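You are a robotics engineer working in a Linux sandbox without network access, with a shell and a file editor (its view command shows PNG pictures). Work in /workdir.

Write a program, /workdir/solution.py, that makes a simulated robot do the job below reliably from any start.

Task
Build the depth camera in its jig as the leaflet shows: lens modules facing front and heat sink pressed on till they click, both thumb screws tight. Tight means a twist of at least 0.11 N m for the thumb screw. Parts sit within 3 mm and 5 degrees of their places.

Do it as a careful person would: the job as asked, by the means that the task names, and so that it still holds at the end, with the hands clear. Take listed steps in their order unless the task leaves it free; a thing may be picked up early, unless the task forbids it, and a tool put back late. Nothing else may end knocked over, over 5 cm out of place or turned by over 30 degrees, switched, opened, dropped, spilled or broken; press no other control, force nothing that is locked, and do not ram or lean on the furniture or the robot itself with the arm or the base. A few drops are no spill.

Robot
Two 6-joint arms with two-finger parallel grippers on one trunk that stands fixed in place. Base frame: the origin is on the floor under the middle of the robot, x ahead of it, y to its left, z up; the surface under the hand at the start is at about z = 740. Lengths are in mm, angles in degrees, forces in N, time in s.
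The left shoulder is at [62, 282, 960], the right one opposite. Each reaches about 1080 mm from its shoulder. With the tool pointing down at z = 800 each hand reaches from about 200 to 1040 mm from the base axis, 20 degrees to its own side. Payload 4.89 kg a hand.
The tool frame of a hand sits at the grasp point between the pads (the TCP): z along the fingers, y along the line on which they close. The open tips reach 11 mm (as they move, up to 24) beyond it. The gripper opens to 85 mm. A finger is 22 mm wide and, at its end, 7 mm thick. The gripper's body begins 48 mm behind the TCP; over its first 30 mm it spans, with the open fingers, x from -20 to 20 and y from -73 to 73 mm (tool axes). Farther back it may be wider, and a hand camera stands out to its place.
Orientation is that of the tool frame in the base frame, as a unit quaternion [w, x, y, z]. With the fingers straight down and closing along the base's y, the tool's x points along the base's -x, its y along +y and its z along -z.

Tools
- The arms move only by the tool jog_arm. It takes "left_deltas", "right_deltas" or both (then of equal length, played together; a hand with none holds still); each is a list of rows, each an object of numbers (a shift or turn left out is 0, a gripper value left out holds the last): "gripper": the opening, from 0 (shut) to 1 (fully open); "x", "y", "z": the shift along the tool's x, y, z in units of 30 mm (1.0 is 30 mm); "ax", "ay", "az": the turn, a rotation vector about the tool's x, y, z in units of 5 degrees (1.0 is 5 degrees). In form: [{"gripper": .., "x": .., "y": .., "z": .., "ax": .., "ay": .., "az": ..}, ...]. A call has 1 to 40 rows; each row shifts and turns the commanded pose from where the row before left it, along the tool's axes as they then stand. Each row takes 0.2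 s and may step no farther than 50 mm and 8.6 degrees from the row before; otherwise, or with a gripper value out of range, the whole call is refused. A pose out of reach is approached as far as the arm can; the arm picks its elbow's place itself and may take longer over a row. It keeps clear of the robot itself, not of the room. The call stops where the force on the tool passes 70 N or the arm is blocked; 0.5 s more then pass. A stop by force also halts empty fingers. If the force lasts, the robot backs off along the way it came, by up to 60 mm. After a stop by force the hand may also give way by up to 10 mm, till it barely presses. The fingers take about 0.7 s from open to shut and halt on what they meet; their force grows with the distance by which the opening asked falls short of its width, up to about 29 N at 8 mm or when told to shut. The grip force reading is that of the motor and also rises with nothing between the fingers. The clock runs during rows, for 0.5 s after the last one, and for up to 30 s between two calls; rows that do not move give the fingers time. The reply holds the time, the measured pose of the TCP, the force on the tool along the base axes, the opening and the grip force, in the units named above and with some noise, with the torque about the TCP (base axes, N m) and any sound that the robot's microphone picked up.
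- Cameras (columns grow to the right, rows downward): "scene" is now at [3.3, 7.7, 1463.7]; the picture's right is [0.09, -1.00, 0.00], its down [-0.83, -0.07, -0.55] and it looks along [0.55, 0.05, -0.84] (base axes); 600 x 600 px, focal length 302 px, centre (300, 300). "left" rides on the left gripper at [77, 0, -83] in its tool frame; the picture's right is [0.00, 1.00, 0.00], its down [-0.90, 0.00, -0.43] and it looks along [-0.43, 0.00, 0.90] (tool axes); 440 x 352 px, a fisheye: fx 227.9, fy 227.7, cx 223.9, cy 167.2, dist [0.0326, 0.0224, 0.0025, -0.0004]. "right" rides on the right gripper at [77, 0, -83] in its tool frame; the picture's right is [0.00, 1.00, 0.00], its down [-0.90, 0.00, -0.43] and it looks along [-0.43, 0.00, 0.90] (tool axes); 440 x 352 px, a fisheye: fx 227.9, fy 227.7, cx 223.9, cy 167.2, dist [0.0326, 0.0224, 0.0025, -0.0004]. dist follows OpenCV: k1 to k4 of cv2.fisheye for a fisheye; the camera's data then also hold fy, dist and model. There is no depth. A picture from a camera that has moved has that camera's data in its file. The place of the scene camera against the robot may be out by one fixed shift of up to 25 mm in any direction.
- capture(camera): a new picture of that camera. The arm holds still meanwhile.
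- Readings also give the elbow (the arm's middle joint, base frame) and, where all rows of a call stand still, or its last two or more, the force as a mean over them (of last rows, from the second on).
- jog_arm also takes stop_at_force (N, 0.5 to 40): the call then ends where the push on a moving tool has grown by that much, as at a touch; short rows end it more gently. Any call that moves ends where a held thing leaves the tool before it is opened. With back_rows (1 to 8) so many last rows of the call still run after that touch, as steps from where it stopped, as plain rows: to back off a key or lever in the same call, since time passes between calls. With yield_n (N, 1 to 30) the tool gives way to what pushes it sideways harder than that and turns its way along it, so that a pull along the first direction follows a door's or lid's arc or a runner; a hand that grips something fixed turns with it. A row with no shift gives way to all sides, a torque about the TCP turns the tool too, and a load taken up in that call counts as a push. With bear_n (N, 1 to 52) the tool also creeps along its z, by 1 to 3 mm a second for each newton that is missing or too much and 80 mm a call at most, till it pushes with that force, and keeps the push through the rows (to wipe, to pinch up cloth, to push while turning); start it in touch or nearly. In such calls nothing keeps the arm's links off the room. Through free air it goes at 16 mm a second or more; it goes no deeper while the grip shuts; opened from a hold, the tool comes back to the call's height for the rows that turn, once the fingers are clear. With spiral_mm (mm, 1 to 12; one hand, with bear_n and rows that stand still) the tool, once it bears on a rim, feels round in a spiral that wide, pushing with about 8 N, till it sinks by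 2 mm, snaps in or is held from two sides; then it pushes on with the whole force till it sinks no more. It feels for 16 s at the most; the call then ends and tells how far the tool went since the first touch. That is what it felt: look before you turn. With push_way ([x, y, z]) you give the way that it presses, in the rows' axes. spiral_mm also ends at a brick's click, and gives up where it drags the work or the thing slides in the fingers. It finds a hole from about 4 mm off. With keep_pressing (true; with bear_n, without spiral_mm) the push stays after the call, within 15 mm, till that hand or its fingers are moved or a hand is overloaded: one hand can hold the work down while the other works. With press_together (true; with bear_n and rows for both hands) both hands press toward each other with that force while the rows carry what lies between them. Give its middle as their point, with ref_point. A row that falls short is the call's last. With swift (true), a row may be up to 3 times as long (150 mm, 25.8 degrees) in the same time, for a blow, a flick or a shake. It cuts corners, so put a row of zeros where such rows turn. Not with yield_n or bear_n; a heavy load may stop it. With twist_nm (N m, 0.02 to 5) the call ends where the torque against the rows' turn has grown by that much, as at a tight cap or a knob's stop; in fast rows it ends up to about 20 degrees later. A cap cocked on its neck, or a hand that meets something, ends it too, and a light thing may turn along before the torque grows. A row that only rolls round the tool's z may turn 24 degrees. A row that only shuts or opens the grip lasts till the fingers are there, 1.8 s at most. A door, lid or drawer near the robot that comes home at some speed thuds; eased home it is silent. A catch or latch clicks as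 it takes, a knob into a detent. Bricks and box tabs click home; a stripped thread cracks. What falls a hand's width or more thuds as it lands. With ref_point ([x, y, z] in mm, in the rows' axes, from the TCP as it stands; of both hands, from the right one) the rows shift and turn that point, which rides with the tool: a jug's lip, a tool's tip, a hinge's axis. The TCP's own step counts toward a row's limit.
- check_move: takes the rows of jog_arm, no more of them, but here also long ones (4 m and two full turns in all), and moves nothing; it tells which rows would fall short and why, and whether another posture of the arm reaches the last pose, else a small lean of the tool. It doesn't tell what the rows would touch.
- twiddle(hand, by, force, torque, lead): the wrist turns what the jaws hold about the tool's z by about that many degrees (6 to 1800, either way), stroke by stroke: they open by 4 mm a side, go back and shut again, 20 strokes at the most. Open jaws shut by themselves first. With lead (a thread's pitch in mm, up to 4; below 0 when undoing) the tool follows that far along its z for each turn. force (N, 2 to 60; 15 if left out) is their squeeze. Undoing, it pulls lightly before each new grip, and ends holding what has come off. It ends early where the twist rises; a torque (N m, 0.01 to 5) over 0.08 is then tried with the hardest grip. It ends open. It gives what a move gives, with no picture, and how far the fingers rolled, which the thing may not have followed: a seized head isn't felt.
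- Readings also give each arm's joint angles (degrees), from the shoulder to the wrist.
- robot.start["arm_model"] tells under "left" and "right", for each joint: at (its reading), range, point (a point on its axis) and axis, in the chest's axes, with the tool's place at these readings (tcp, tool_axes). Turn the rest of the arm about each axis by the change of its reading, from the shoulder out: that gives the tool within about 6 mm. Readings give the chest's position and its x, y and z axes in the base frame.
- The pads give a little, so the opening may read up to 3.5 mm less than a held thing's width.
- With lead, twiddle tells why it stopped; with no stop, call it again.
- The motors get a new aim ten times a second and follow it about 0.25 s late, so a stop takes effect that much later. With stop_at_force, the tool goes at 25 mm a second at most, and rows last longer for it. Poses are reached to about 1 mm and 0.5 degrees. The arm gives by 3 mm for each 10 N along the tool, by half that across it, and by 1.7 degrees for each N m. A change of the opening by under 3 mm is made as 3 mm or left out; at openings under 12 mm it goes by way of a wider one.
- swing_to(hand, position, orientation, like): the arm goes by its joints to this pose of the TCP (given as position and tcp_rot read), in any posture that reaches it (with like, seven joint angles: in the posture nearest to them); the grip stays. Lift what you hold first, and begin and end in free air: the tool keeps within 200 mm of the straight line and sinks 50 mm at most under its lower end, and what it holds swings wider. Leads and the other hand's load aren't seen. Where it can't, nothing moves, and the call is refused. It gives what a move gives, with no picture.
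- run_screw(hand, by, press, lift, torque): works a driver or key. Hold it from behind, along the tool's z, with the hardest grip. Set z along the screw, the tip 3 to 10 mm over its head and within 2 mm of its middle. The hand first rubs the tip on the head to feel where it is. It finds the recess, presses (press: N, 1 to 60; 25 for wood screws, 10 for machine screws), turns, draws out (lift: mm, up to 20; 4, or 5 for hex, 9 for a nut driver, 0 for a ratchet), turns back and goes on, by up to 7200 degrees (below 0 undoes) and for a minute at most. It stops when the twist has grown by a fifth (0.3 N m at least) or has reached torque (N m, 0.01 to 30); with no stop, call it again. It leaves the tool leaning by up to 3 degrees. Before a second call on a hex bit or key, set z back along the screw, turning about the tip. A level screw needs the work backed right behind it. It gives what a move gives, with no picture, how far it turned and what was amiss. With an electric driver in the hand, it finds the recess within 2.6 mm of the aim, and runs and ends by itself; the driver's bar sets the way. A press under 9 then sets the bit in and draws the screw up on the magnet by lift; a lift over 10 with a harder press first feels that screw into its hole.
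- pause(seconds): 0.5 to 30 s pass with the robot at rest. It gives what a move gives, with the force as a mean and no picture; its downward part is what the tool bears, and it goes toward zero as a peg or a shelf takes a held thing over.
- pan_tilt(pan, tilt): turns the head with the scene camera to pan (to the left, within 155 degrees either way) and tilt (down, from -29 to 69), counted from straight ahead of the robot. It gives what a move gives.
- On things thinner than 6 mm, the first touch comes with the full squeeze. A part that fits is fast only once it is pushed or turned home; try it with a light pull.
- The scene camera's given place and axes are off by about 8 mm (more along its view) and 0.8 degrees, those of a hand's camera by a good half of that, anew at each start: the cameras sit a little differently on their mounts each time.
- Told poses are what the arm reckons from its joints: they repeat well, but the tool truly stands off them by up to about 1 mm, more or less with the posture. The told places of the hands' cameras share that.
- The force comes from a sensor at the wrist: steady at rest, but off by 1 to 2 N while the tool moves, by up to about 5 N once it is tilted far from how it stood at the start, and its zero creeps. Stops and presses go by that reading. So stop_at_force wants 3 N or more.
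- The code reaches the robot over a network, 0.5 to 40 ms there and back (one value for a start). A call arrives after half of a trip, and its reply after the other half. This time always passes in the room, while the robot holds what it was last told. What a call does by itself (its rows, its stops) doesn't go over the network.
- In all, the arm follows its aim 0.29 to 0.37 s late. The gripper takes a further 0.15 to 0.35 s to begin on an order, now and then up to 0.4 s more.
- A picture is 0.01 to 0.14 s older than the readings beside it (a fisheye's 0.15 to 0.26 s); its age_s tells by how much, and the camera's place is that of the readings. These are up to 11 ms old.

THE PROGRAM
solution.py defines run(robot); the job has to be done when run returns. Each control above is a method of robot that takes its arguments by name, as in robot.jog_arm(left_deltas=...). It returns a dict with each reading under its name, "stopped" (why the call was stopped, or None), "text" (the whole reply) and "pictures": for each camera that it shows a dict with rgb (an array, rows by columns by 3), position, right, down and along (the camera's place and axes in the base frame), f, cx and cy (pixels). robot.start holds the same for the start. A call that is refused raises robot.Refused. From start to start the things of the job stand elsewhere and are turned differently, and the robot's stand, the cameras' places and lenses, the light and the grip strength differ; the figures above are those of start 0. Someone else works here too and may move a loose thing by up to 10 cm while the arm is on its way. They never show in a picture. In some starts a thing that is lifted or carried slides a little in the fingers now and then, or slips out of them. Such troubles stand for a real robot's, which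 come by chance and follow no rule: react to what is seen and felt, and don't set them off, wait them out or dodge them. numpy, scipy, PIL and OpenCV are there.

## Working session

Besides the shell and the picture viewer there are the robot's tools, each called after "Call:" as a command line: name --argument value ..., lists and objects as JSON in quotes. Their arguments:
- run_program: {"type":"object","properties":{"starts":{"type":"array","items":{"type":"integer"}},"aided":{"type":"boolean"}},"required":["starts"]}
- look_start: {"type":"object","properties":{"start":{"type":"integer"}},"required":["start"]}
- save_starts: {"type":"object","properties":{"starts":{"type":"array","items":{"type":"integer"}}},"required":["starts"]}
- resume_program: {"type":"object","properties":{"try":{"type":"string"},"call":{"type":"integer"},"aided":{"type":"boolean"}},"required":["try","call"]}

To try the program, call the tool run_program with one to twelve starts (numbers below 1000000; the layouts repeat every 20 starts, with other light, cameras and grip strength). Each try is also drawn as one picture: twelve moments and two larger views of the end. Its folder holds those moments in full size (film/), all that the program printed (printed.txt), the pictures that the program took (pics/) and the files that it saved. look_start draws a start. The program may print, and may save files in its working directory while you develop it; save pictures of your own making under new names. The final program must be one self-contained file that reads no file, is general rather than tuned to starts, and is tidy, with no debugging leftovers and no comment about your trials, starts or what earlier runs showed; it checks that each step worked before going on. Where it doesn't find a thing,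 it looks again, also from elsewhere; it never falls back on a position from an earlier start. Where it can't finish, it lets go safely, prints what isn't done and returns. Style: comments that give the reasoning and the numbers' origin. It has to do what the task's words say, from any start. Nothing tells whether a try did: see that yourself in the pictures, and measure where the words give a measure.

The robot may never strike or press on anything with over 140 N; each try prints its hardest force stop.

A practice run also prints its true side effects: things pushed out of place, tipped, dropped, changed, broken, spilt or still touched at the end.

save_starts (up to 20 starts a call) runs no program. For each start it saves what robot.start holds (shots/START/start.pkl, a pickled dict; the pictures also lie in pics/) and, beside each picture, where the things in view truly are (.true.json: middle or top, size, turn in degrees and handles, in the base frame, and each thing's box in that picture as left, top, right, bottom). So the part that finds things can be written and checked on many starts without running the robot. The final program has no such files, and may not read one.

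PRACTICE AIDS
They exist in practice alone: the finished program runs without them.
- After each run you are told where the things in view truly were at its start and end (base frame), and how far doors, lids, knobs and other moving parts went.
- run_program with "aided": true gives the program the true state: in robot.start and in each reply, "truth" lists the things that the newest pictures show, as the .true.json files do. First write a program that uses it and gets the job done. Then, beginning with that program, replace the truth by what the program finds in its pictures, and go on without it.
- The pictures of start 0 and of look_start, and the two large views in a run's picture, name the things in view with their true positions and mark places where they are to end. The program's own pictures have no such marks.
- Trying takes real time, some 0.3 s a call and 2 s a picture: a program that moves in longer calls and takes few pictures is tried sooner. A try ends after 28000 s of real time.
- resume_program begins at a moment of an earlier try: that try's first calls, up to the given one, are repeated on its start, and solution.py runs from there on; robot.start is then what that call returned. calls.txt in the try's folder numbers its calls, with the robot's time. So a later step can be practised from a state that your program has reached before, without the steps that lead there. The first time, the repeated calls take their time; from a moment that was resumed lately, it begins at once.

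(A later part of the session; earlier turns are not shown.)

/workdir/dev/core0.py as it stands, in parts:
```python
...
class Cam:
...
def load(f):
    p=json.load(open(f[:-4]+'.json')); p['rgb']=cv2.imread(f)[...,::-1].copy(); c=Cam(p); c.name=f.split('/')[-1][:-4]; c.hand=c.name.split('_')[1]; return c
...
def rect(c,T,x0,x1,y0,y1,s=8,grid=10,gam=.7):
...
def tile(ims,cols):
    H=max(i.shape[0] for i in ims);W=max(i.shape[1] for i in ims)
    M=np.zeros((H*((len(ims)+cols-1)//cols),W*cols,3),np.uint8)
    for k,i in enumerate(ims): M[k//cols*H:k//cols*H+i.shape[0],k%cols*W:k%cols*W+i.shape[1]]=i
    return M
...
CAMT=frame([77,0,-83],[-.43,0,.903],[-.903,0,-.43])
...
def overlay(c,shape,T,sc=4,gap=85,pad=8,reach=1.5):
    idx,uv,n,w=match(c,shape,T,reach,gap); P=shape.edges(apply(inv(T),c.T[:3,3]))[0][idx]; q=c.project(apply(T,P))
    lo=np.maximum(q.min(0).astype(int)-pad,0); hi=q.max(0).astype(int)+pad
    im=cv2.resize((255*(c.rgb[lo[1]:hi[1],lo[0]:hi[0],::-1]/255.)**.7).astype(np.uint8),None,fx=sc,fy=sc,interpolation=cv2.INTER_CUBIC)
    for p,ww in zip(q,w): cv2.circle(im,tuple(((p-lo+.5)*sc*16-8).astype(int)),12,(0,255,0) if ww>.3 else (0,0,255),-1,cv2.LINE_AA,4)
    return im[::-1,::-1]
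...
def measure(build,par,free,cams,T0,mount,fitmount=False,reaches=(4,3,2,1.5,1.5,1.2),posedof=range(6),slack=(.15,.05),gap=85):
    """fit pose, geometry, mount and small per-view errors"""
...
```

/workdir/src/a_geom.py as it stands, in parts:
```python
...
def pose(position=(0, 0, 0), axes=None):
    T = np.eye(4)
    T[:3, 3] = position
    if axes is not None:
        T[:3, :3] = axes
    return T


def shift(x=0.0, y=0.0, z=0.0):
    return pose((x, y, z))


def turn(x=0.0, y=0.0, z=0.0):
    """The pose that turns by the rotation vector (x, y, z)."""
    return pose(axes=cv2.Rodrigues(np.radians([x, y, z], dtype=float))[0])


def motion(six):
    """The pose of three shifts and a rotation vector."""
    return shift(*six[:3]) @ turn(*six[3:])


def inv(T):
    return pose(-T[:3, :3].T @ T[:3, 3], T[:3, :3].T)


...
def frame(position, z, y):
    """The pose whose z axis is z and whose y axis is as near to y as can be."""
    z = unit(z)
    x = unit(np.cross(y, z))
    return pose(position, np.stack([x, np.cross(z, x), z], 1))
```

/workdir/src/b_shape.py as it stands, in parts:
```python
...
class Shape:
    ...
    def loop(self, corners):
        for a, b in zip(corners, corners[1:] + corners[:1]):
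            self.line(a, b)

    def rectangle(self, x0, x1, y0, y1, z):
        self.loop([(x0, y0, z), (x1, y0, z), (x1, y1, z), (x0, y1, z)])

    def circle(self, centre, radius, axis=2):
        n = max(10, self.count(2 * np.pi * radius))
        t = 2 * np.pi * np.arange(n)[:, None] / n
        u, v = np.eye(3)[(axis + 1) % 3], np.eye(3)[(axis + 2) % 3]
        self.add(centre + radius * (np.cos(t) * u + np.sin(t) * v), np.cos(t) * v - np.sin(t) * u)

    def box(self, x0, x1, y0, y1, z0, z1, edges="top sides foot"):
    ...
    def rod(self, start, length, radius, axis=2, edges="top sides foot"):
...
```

View /workdir/v/a.png

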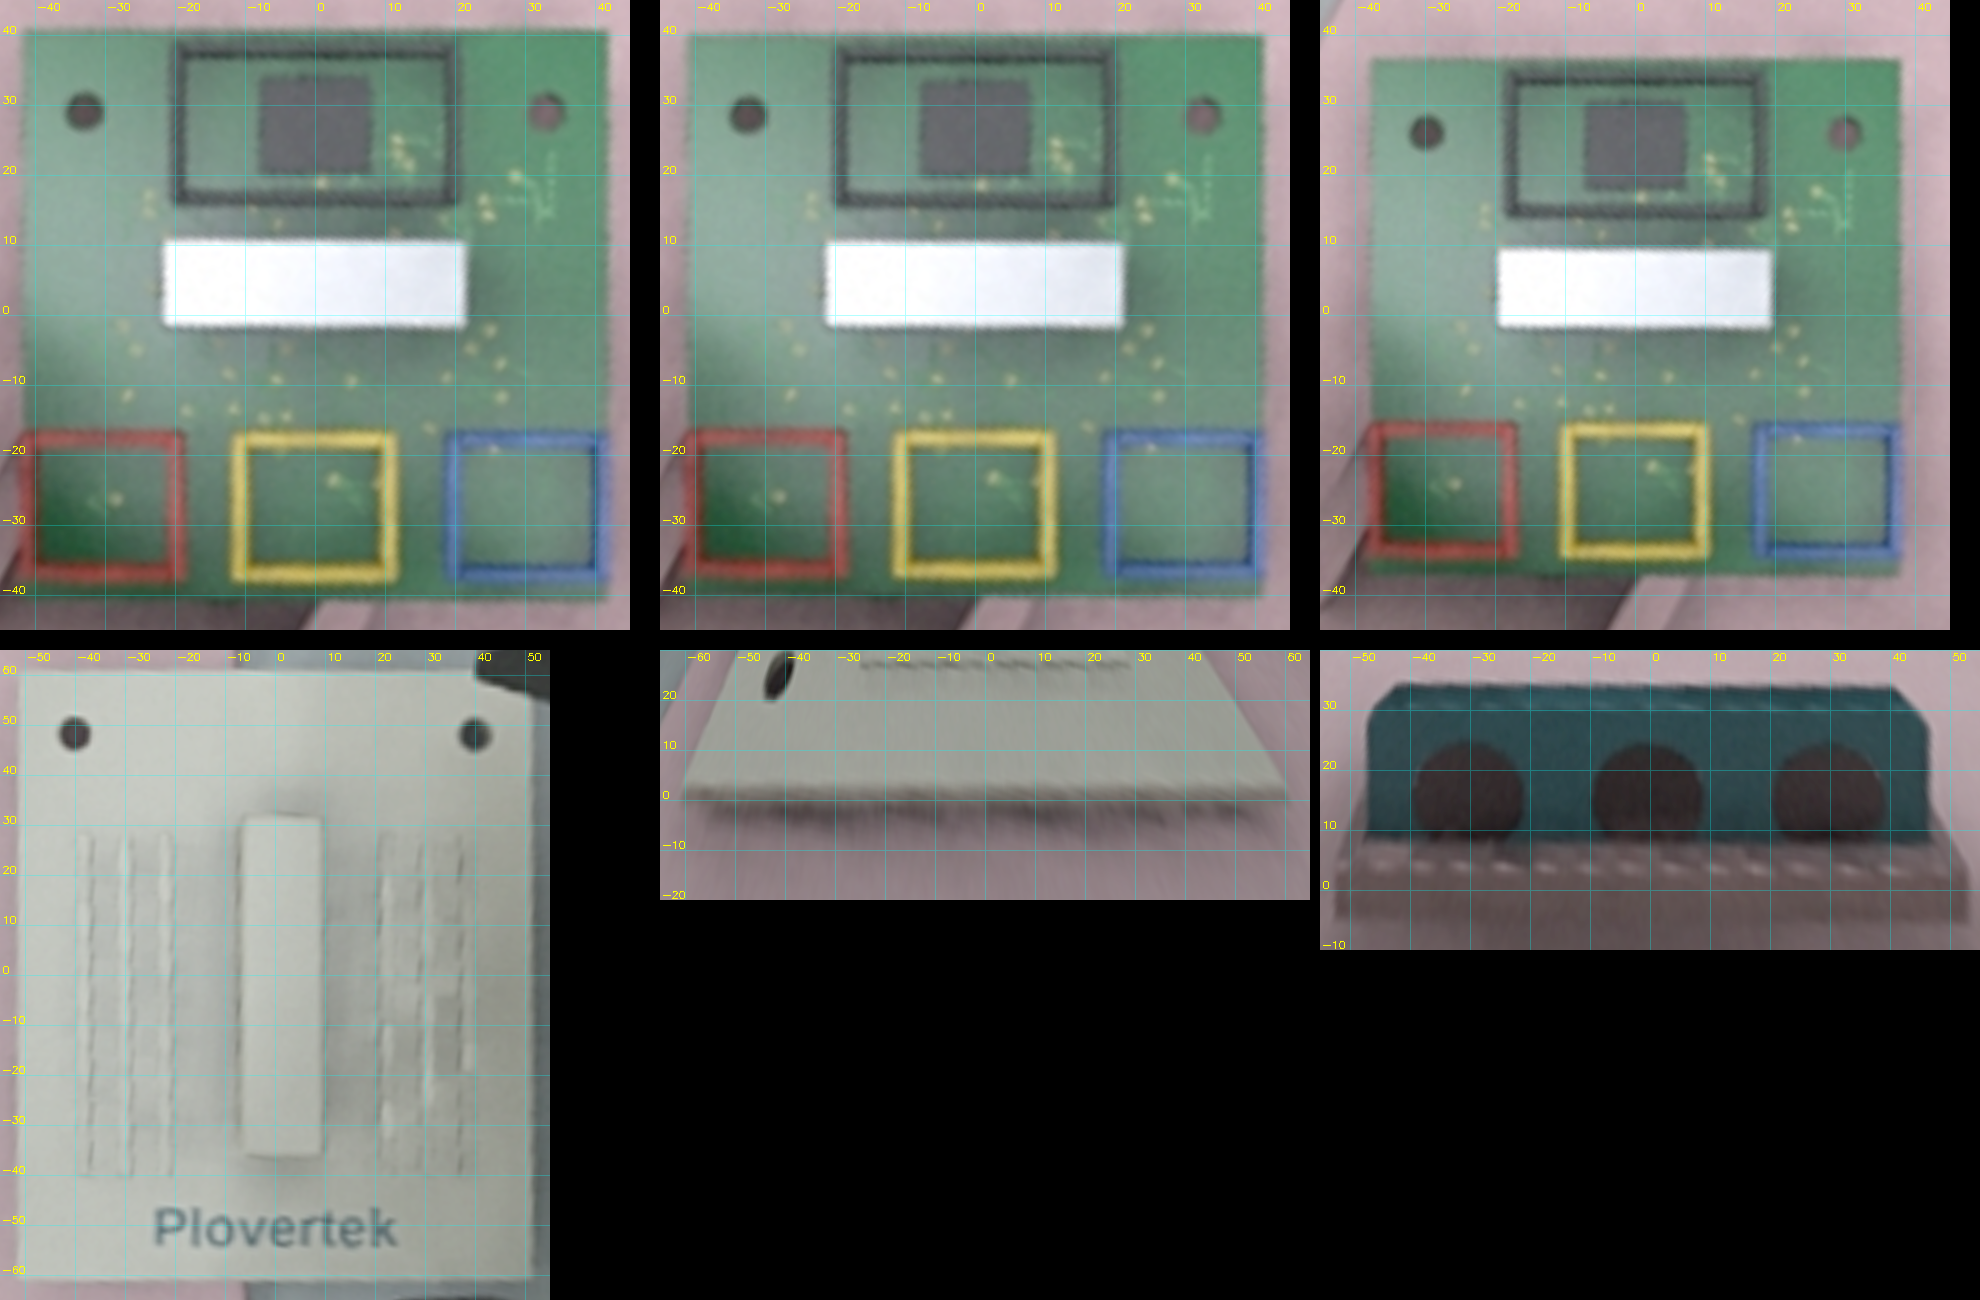

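```bash
cd /workdir; cat > dev/m4.py <<'E'
exec(open('dev/core0.py').read())
P='runs/004_start19/pics/'
mr=np.array([ 0.53,-2.36,2.31,-0.25,0.25,-0.23])
out=[]
cams=[load(P+n+'_left.png') for n in ['050','052','055','057','061','063']]
def socket(s,x,y,a,b,w,z0,z1):
    s.rectangle(x-a,x+a,y-b,y+b,z1); s.rectangle(x-a-w,x+a+w,y-b-w,y+b+w,z1)
    s.rectangle(x-a,x+a,y-b,y+b,z0); s.rectangle(x-a-w,x+a+w,y-b-w,y+b+w,z0)
    for k in(-1,1):
        s.box(x+k*a,x+k*(a+w),y-b-w,y+b+w,z0,z1,''); s.box(x-a,x+a,y+k*b,y+k*(b+w),z0,z1,'')
def build(S,p):
    s=S(2.); g=type('o',(),p)
    s.box(-g.W,g.W,-g.L,g.L,0,g.t,'top foot')
    for k in(-1,1): s.circle((k*g.hx,g.hy,g.t),g.hr)
    s.box(-g.cx,g.cx,g.c0,g.c1,g.t,g.ch,'top sides')
    for k in(-1,0,1): socket(s,k*g.sx,g.sy,g.sa,g.sb,g.sw,g.t,g.sh)
    socket(s,0,g.ky,g.ka,g.kb,g.sw,g.t,g.kh)
    s.rectangle(-g.qx,g.qx,g.ky-g.qy,g.ky+g.qy,g.qz)
    return s
par=dict(W=42,L=41,t=1.6,hx=33,hy=29,hr=2.6,cx=19,c0=-1,c1=9,ch=15.6,sx=30,sy=-27,sa=9.4,sb=8.4,sw=2,sh=4,ky=27,ka=18.4,kb=9.4,kh=4,qx=8,qy=7,qz=2)
sh,T,ml=measure(build,par,[k for k in par if k not in('hx',)],cams,shift(522.3,132.2,753)@turn(z=118.1),np.array([0.85,2.29,4.6,0.19,0.4,-0.26]),True,reaches=(2,2,1.5,1.5,1.2,1.2))
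out+=[overlay(cams[i],sh,T,3) for i in(2,3)]
print('cover')
cams=[load(P+n+'_right.png') for n in ['023','025','028','004','017','019']]
def build(S,p):
    s=S(2.); g=type('o',(),p)
    s.box(-g.W,g.W,-g.L,g.L,0,g.t,'top foot')
    for k in(-1,1): s.circle((k*g.hx,g.hy,g.t),g.hr)
    s.box(-g.cx,g.cx,g.c0,g.c1,g.t,g.ch)
    return s
par=dict(W=51.5,L=61,t=2.5,hx=40,hy=48,hr=3.2,cx=7,c0=-33,c1=29,ch=16.5)
sh,T,_=measure(build,par,list(par),cams,shift(642,-247.7,747.9)@turn(-0.4,5.26,6.94),mr,False,reaches=(3,2,2,1.5,1.5,1.2,1.2))
out+=[overlay(cams[i],sh,T,2) for i in(1,2)]
print('plate')
cams=[load(P+n+'_right.png') for n in ['030','032','035','037','019']]
def build(S,p):
    s=S(2.); g=type('o',(),p)
    s.box(-g.W,g.W,-g.t,g.t,0,g.H-g.c,'');s.box(-g.W+g.c,g.W-g.c,-g.t,g.t,0,g.H,'')
    for k in(-1,1):
        s.loop([(-g.W,k*g.t,0),(-g.W,k*g.t,g.H-g.c),(-g.W+g.c,k*g.t,g.H),(g.W-g.c,k*g.t,g.H),(g.W,k*g.t,g.H-g.c),(g.W,k*g.t,0)])
        for j in(-1,0,1): s.circle((j*g.wx,k*g.t,g.wz),g.wr,1)
    s.box(-g.hx,g.hx,-g.hy,g.hy,0,g.hz)
    return s
par=dict(W=47.4,t=1.5,H=31.5,c=4,wx=30,wz=15.5,wr=9,hx=50,hy=4.5,hz=8)
sh,T,_=measure(build,par,list(par),cams,shift(463,-279,745)@turn(z=-82),mr,False,reaches=(4,3,2,2,1.5,1.5,1.2,1.2))
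out+=[overlay(cams[i],sh,T,3) for i in(1,3)]
print('sink')
cams=[load(P+n+'_left.png') for n in ['067','069','072']]
def build(S,p):
    s=S(1.5); g=type('o',(),p); s.box(-g.W,g.W,-g.L,g.L,0,g.H); return s
par=dict(W=18,L=9,H=18)
sh,T,_=measure(build,par,list(par),cams,shift(544,242,745)@turn(z=-91),ml,False,reaches=(3,2,2,1.5,1.5,1.2,1.2),posedof=(0,1,2,5))
out+=[overlay(cams[i],sh,T,6) for i in(1,2)]
print('lens')
cams=[load(P+n+'_left.png') for n in ['074','077','079','082']]
def build(S,p):
    s=S(1.5); g=type('o',(),p); s.box(-g.W,g.W,-g.L,g.L,0,g.H); s.rod((0,-g.L-g.b,g.z),g.b,g.r,1); return s
par=dict(W=9,L=8,H=19,b=6,z=10,r=6)
sh,T,_=measure(build,par,list(par),cams,shift(443,178,745)@turn(z=-91),ml,False,reaches=(4,3,2,2,1.5,1.5,1.2,1.2),posedof=(0,1,2,5))
out+=[overlay(cams[i],sh,T,7) for i in(1,2)]
print('screw')
cams=[load(P+n+'_right.png') for n in ['041','044','046']]
def build(S,p):
    s=S(1.5); g=type('o',(),p); s.rod((0,0,0),g.H,g.R); s.rod((0,0,-g.l),g.l,g.r); return s
par=dict(H=14,R=9,l=9,r=2.5)
sh,T,_=measure(build,par,list(par),cams,shift(634.5,-365,754)@turn(z=96)@turn(x=90),mr,False,reaches=(6,4,3,2,2,1.5,1.5,1.2,1.2))
print(T[:3,2])
out+=[overlay(cams[i],sh,T,7) for i in(0,)]
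def build(S,p):
    s=S(1.5); g=type('o',(),p); s.rod((0,0,0),g.H,g.R); s.circle((0,0,g.H),g.r); return s
par=dict(H=16,R=10,r=3)
sh,T,_=measure(build,par,list(par),cams,shift(611,-365,745),mr,False,reaches=(6,4,3,2,2,1.5,1.5,1.2,1.2),posedof=(0,1,2))
out+=[overlay(cams[i],sh,T,7) for i in(2,)]
cv2.imwrite('v/a.png',tile(out[:6],3));cv2.imwrite('v/b.png',tile(out[6:],3))
E
time python3 dev/m4.py
```

```text
pos [522.36 132.24 752.47] rot [ -0.38  -0.38 118.06] mount [ 1.31  0.31  4.39 -0.56  0.24 -0.31] med 0.212 n 4569
{'W': (41.83, 0.06), 'L': (40.73, 0.06), 't': (2.65, 0.08), 'hy': (28.97, 0.06), 'hr': (2.66, 0.03), 'cx': (19.72, 0.04), 'c0': (-1.84, 0.03), 'c1': (9.63, 0.04), 'ch': (16.05, 0.09), 'sx': (30.04, 0.04), 'sy': (-27.07, 0.04), 'sa': (9.56, 0.02), 'sb': (8.54, 0.02), 'sw': (1.92, 0.01), 'sh': (5.22, 0.08), 'ky': (26.95, 0.04), 'ka': (18.62, 0.03), 'kb': (9.57, 0.02), 'kh': (5.27, 0.08), 'qx': (8.24, 0.04), 'qy': (7.25, 0.03), 'qz': (2.97, 0.09)}
cover
pos [ 641.8  -247.75  750.67] rot [-0.54  5.02  6.97] mount [ 0.53 -2.36  2.31 -0.25  0.25 -0.23] med 0.151 n 2232
{'W': (51.3, 0.03), 'L': (60.92, 0.03), 't': (0.1, 0.04), 'hx': (39.98, 0.06), 'hy': (47.97, 0.07), 'hr': (3.01, 0.04), 'cx': (7.35, 0.02), 'c0': (-33.66, 0.08), 'c1': (29.05, 0.09), 'ch': (11.62, 0.07)}
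plate
pos [ 463.21 -278.73  744.57] rot [ -0.34   0.21 -82.28] mount [ 0.53 -2.36  2.31 -0.25  0.25 -0.23] med 0.212 n 1015
{'W': (47.11, 0.07), 't': (1.85, 0.02), 'H': (30.99, 0.11), 'c': (3.52, 0.11), 'wx': (29.89, 0.07), 'wz': (15.54, 0.14), 'wr': (9.34, 0.06), 'hx': (51.12, 0.07), 'hy': (5.54, 0.04), 'hz': (8.27, 0.09)}
sink
pos [544.63 241.86 745.45] rot [ -0.    -0.   -91.31] mount [ 1.31  0.31  4.39 -0.56  0.24 -0.31] med 0.235 n 254
{'W': (17.84, 0.04), 'L': (8.92, 0.02), 'H': (16.97, 0.17)}
lens
pos [443.51 178.28 745.58] rot [ -0.    -0.   -91.06] mount [ 1.31  0.31  4.39 -0.56  0.24 -0.31] med 0.218 n 380
{'W': (9.01, 0.02), 'L': (8.03, 0.02), 'H': (17.81, 0.09), 'b': (5.3, 0.08), 'z': (9.4, 0.11), 'r': (5.77, 0.05)}
screw
pos [ 634.47 -365.45  753.15] rot [65.44 72.56 74.66] mount [ 0.53 -2.36  2.31 -0.25  0.25 -0.23] med 0.283 n 246
{'H': (13.06, 0.1), 'R': (8.98, 0.04), 'l': (8.47, 0.14), 'r': (2.29, 0.06)}
[0.99397221 0.10671917 0.02510518]
pos [ 611.17 -364.63  744.73] rot [0. 0. 0.] mount [ 0.53 -2.36  2.31 -0.25  0.25 -0.23] med 0.126 n 256
{'H': (16.0, 0.09), 'R': (9.95, 0.02), 'r': (2.86, 0.05)}
real	0m4.520s
user	0m6.507s
sys	0m0.070s
```

View /workdir/v/b.png

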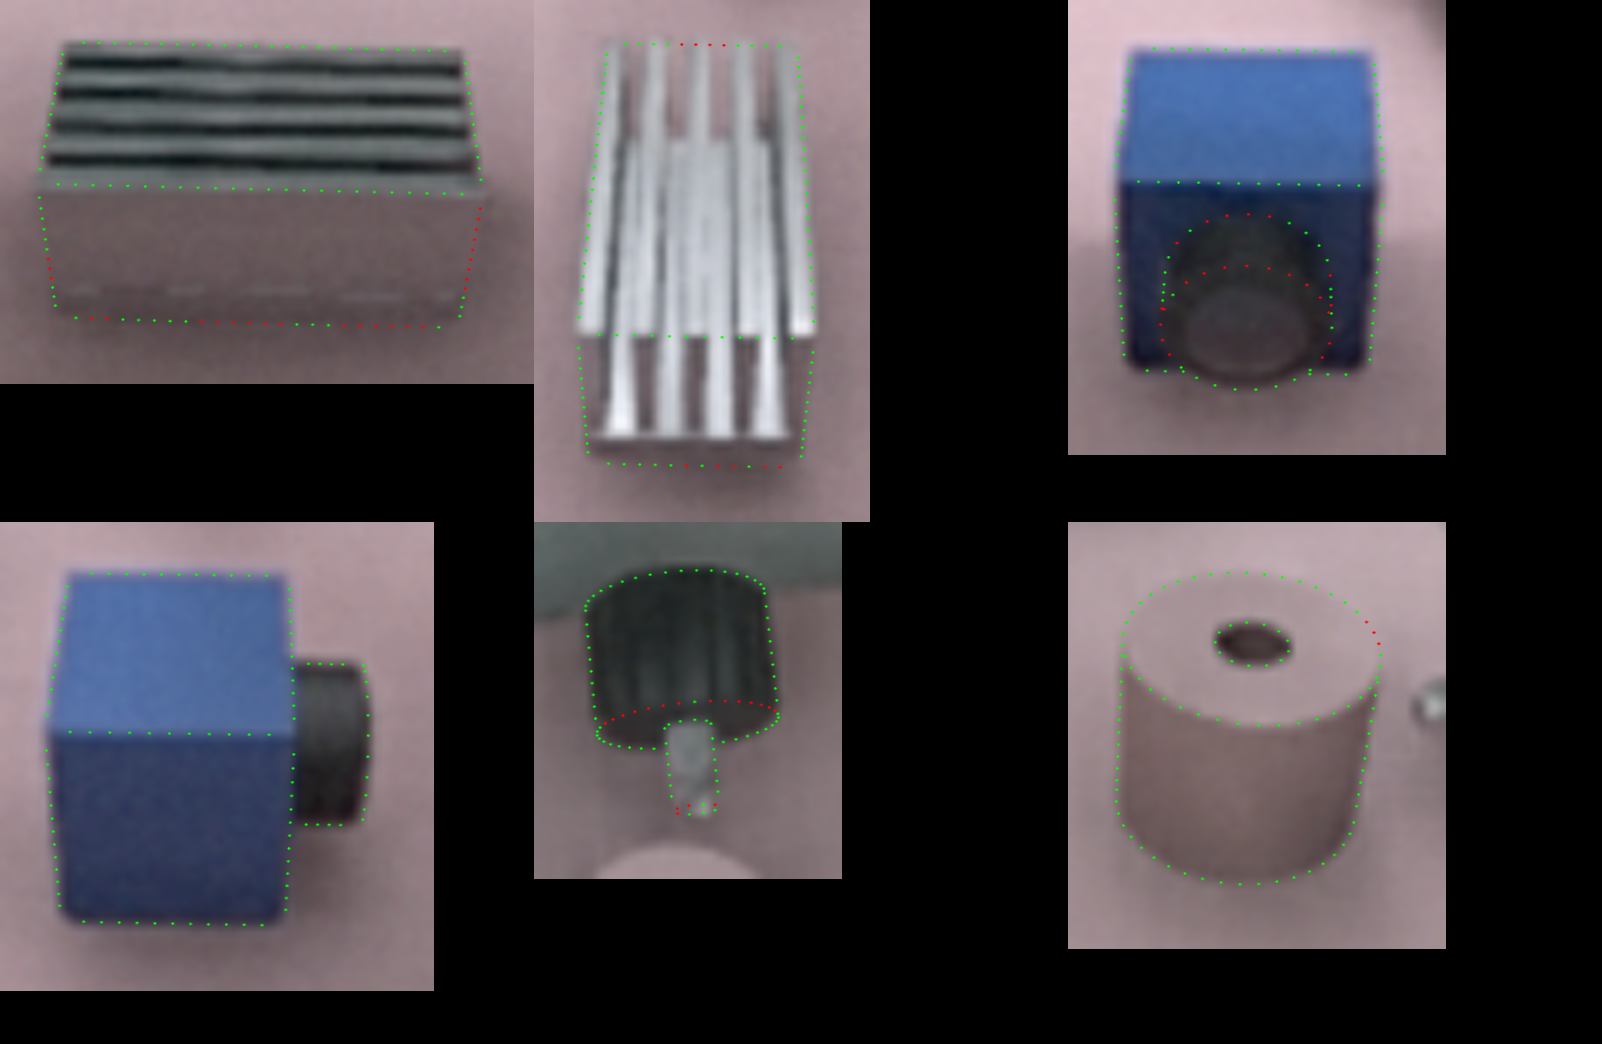

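```bash
cd /workdir; df -h . | tail -1; cat > dev/m5.py <<'E'
exec(open('dev/core0.py').read())
import pickle
for s in range(0,20,3):
    d=pickle.load(open(f'shots/{s}/start.pkl','rb'))
    for h in('left','right'):
        c=Cam(d['pictures'][h]); m=d['arm_model'][h]
        T=pose(np.array(m['tcp'])+d['chest position'],np.array(m['tool_axes']).T)
        M=inv(T)@c.told; print(s,h,M[:3,3].round(1),M[:3,2].round(4),c.f,c.c,c.k)
P='runs/005_start19/pics/'
mr=np.array([ 0.53,-2.36,2.31,-0.25,0.25,-0.23])
out=[]
for n,g in(('053',85.2),('056',42.4),('060',21.2),('063',0)):
    c=load(P+n+'_right.png'); tool=c.told@inv(CAMT); c.T=c.told@motion(mr)
    out.append(rect(c,tool@shift(x=11)@frame([0,0,0],[1,0,0],[0,0,-1]),g/2-15,g/2+35,-35,25,8,5,.5))
cv2.imwrite('v/a.png',tile(out,4))
E
python3 dev/m5.py
```

```text
/dev/vda        252G  1.5G   80G   2% /
0 left [ 76.3   0.1 -83.6] [-0.4298  0.0014  0.9029] [227.9 227.7] [223.9 167.2] [ 0.0326  0.0224  0.0025 -0.0004]
0 right [ 77.   -0.2 -82.9] [-0.4298  0.0013  0.9029] [227.9 227.7] [223.9 167.2] [ 0.0326  0.0224  0.0025 -0.0004]
3 left [ 76.5  -0.6 -83.6] [-4.301e-01 -6.000e-04  9.028e-01] [227.9 227.7] [223.9 167.2] [ 0.0326  0.0224  0.0025 -0.0004]
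3 right [ 77.    0.  -82.9] [-4.299e-01 -7.000e-04  9.029e-01] [227.9 227.7] [223.9 167.2] [ 0.0326  0.0224  0.0025 -0.0004]
6 left [ 77.5  -0.1 -83.3] [-4.312e-01  5.000e-04  9.023e-01] [227.9 227.7] [223.9 167.2] [ 0.0326  0.0224  0.0025 -0.0004]
6 right [ 76.9   0.6 -82.4] [-4.313e-01  4.000e-04  9.022e-01] [227.9 227.7] [223.9 167.2] [ 0.0326  0.0224  0.0025 -0.0004]
9 left [ 76.3   0.4 -83.4] [-4.307e-01  6.000e-04  9.025e-01] [227.9 227.7] [223.9 167.2] [ 0.0326  0.0224  0.0025 -0.0004]
9 right [ 76.8   0.4 -82.7] [-4.305e-01  3.000e-04  9.026e-01] [227.9 227.7] [223.9 167.2] [ 0.0326  0.0224  0.0025 -0.0004]
12 left [ 77.4   0.3 -83.4] [-4.302e-01  1.000e-04  9.028e-01] [227.9 227.7] [223.9 167.2] [ 0.0326  0.0224  0.0025 -0.0004]
12 right [ 76.8  -0.3 -82.6] [-4.303e-01  7.000e-04  9.027e-01] [227.9 227.7] [223.9 167.2] [ 0.0326  0.0224  0.0025 -0.0004]
15 left [ 75.9   0.3 -83.8] [-4.312e-01  5.000e-04  9.023e-01] [227.9 227.7] [223.9 167.2] [ 0.0326  0.0224  0.0025 -0.0004]
15 right [ 76.7  -0.1 -82.8] [-4.311e-01  6.000e-04  9.023e-01] [227.9 227.7] [223.9 167.2] [ 0.0326  0.0224  0.0025 -0.0004]
18 left [ 76.4  -0.7 -83.6] [-4.294e-01  2.000e-04  9.031e-01] [227.9 227.7] [223.9 167.2] [ 0.0326  0.0224  0.0025 -0.0004]
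18 right [ 76.8  -0.1 -82.6] [-0.4291 -0.      0.9033] [227.9 227.7] [223.9 167.2] [ 0.0326  0.0224  0.0025 -0.0004]
```

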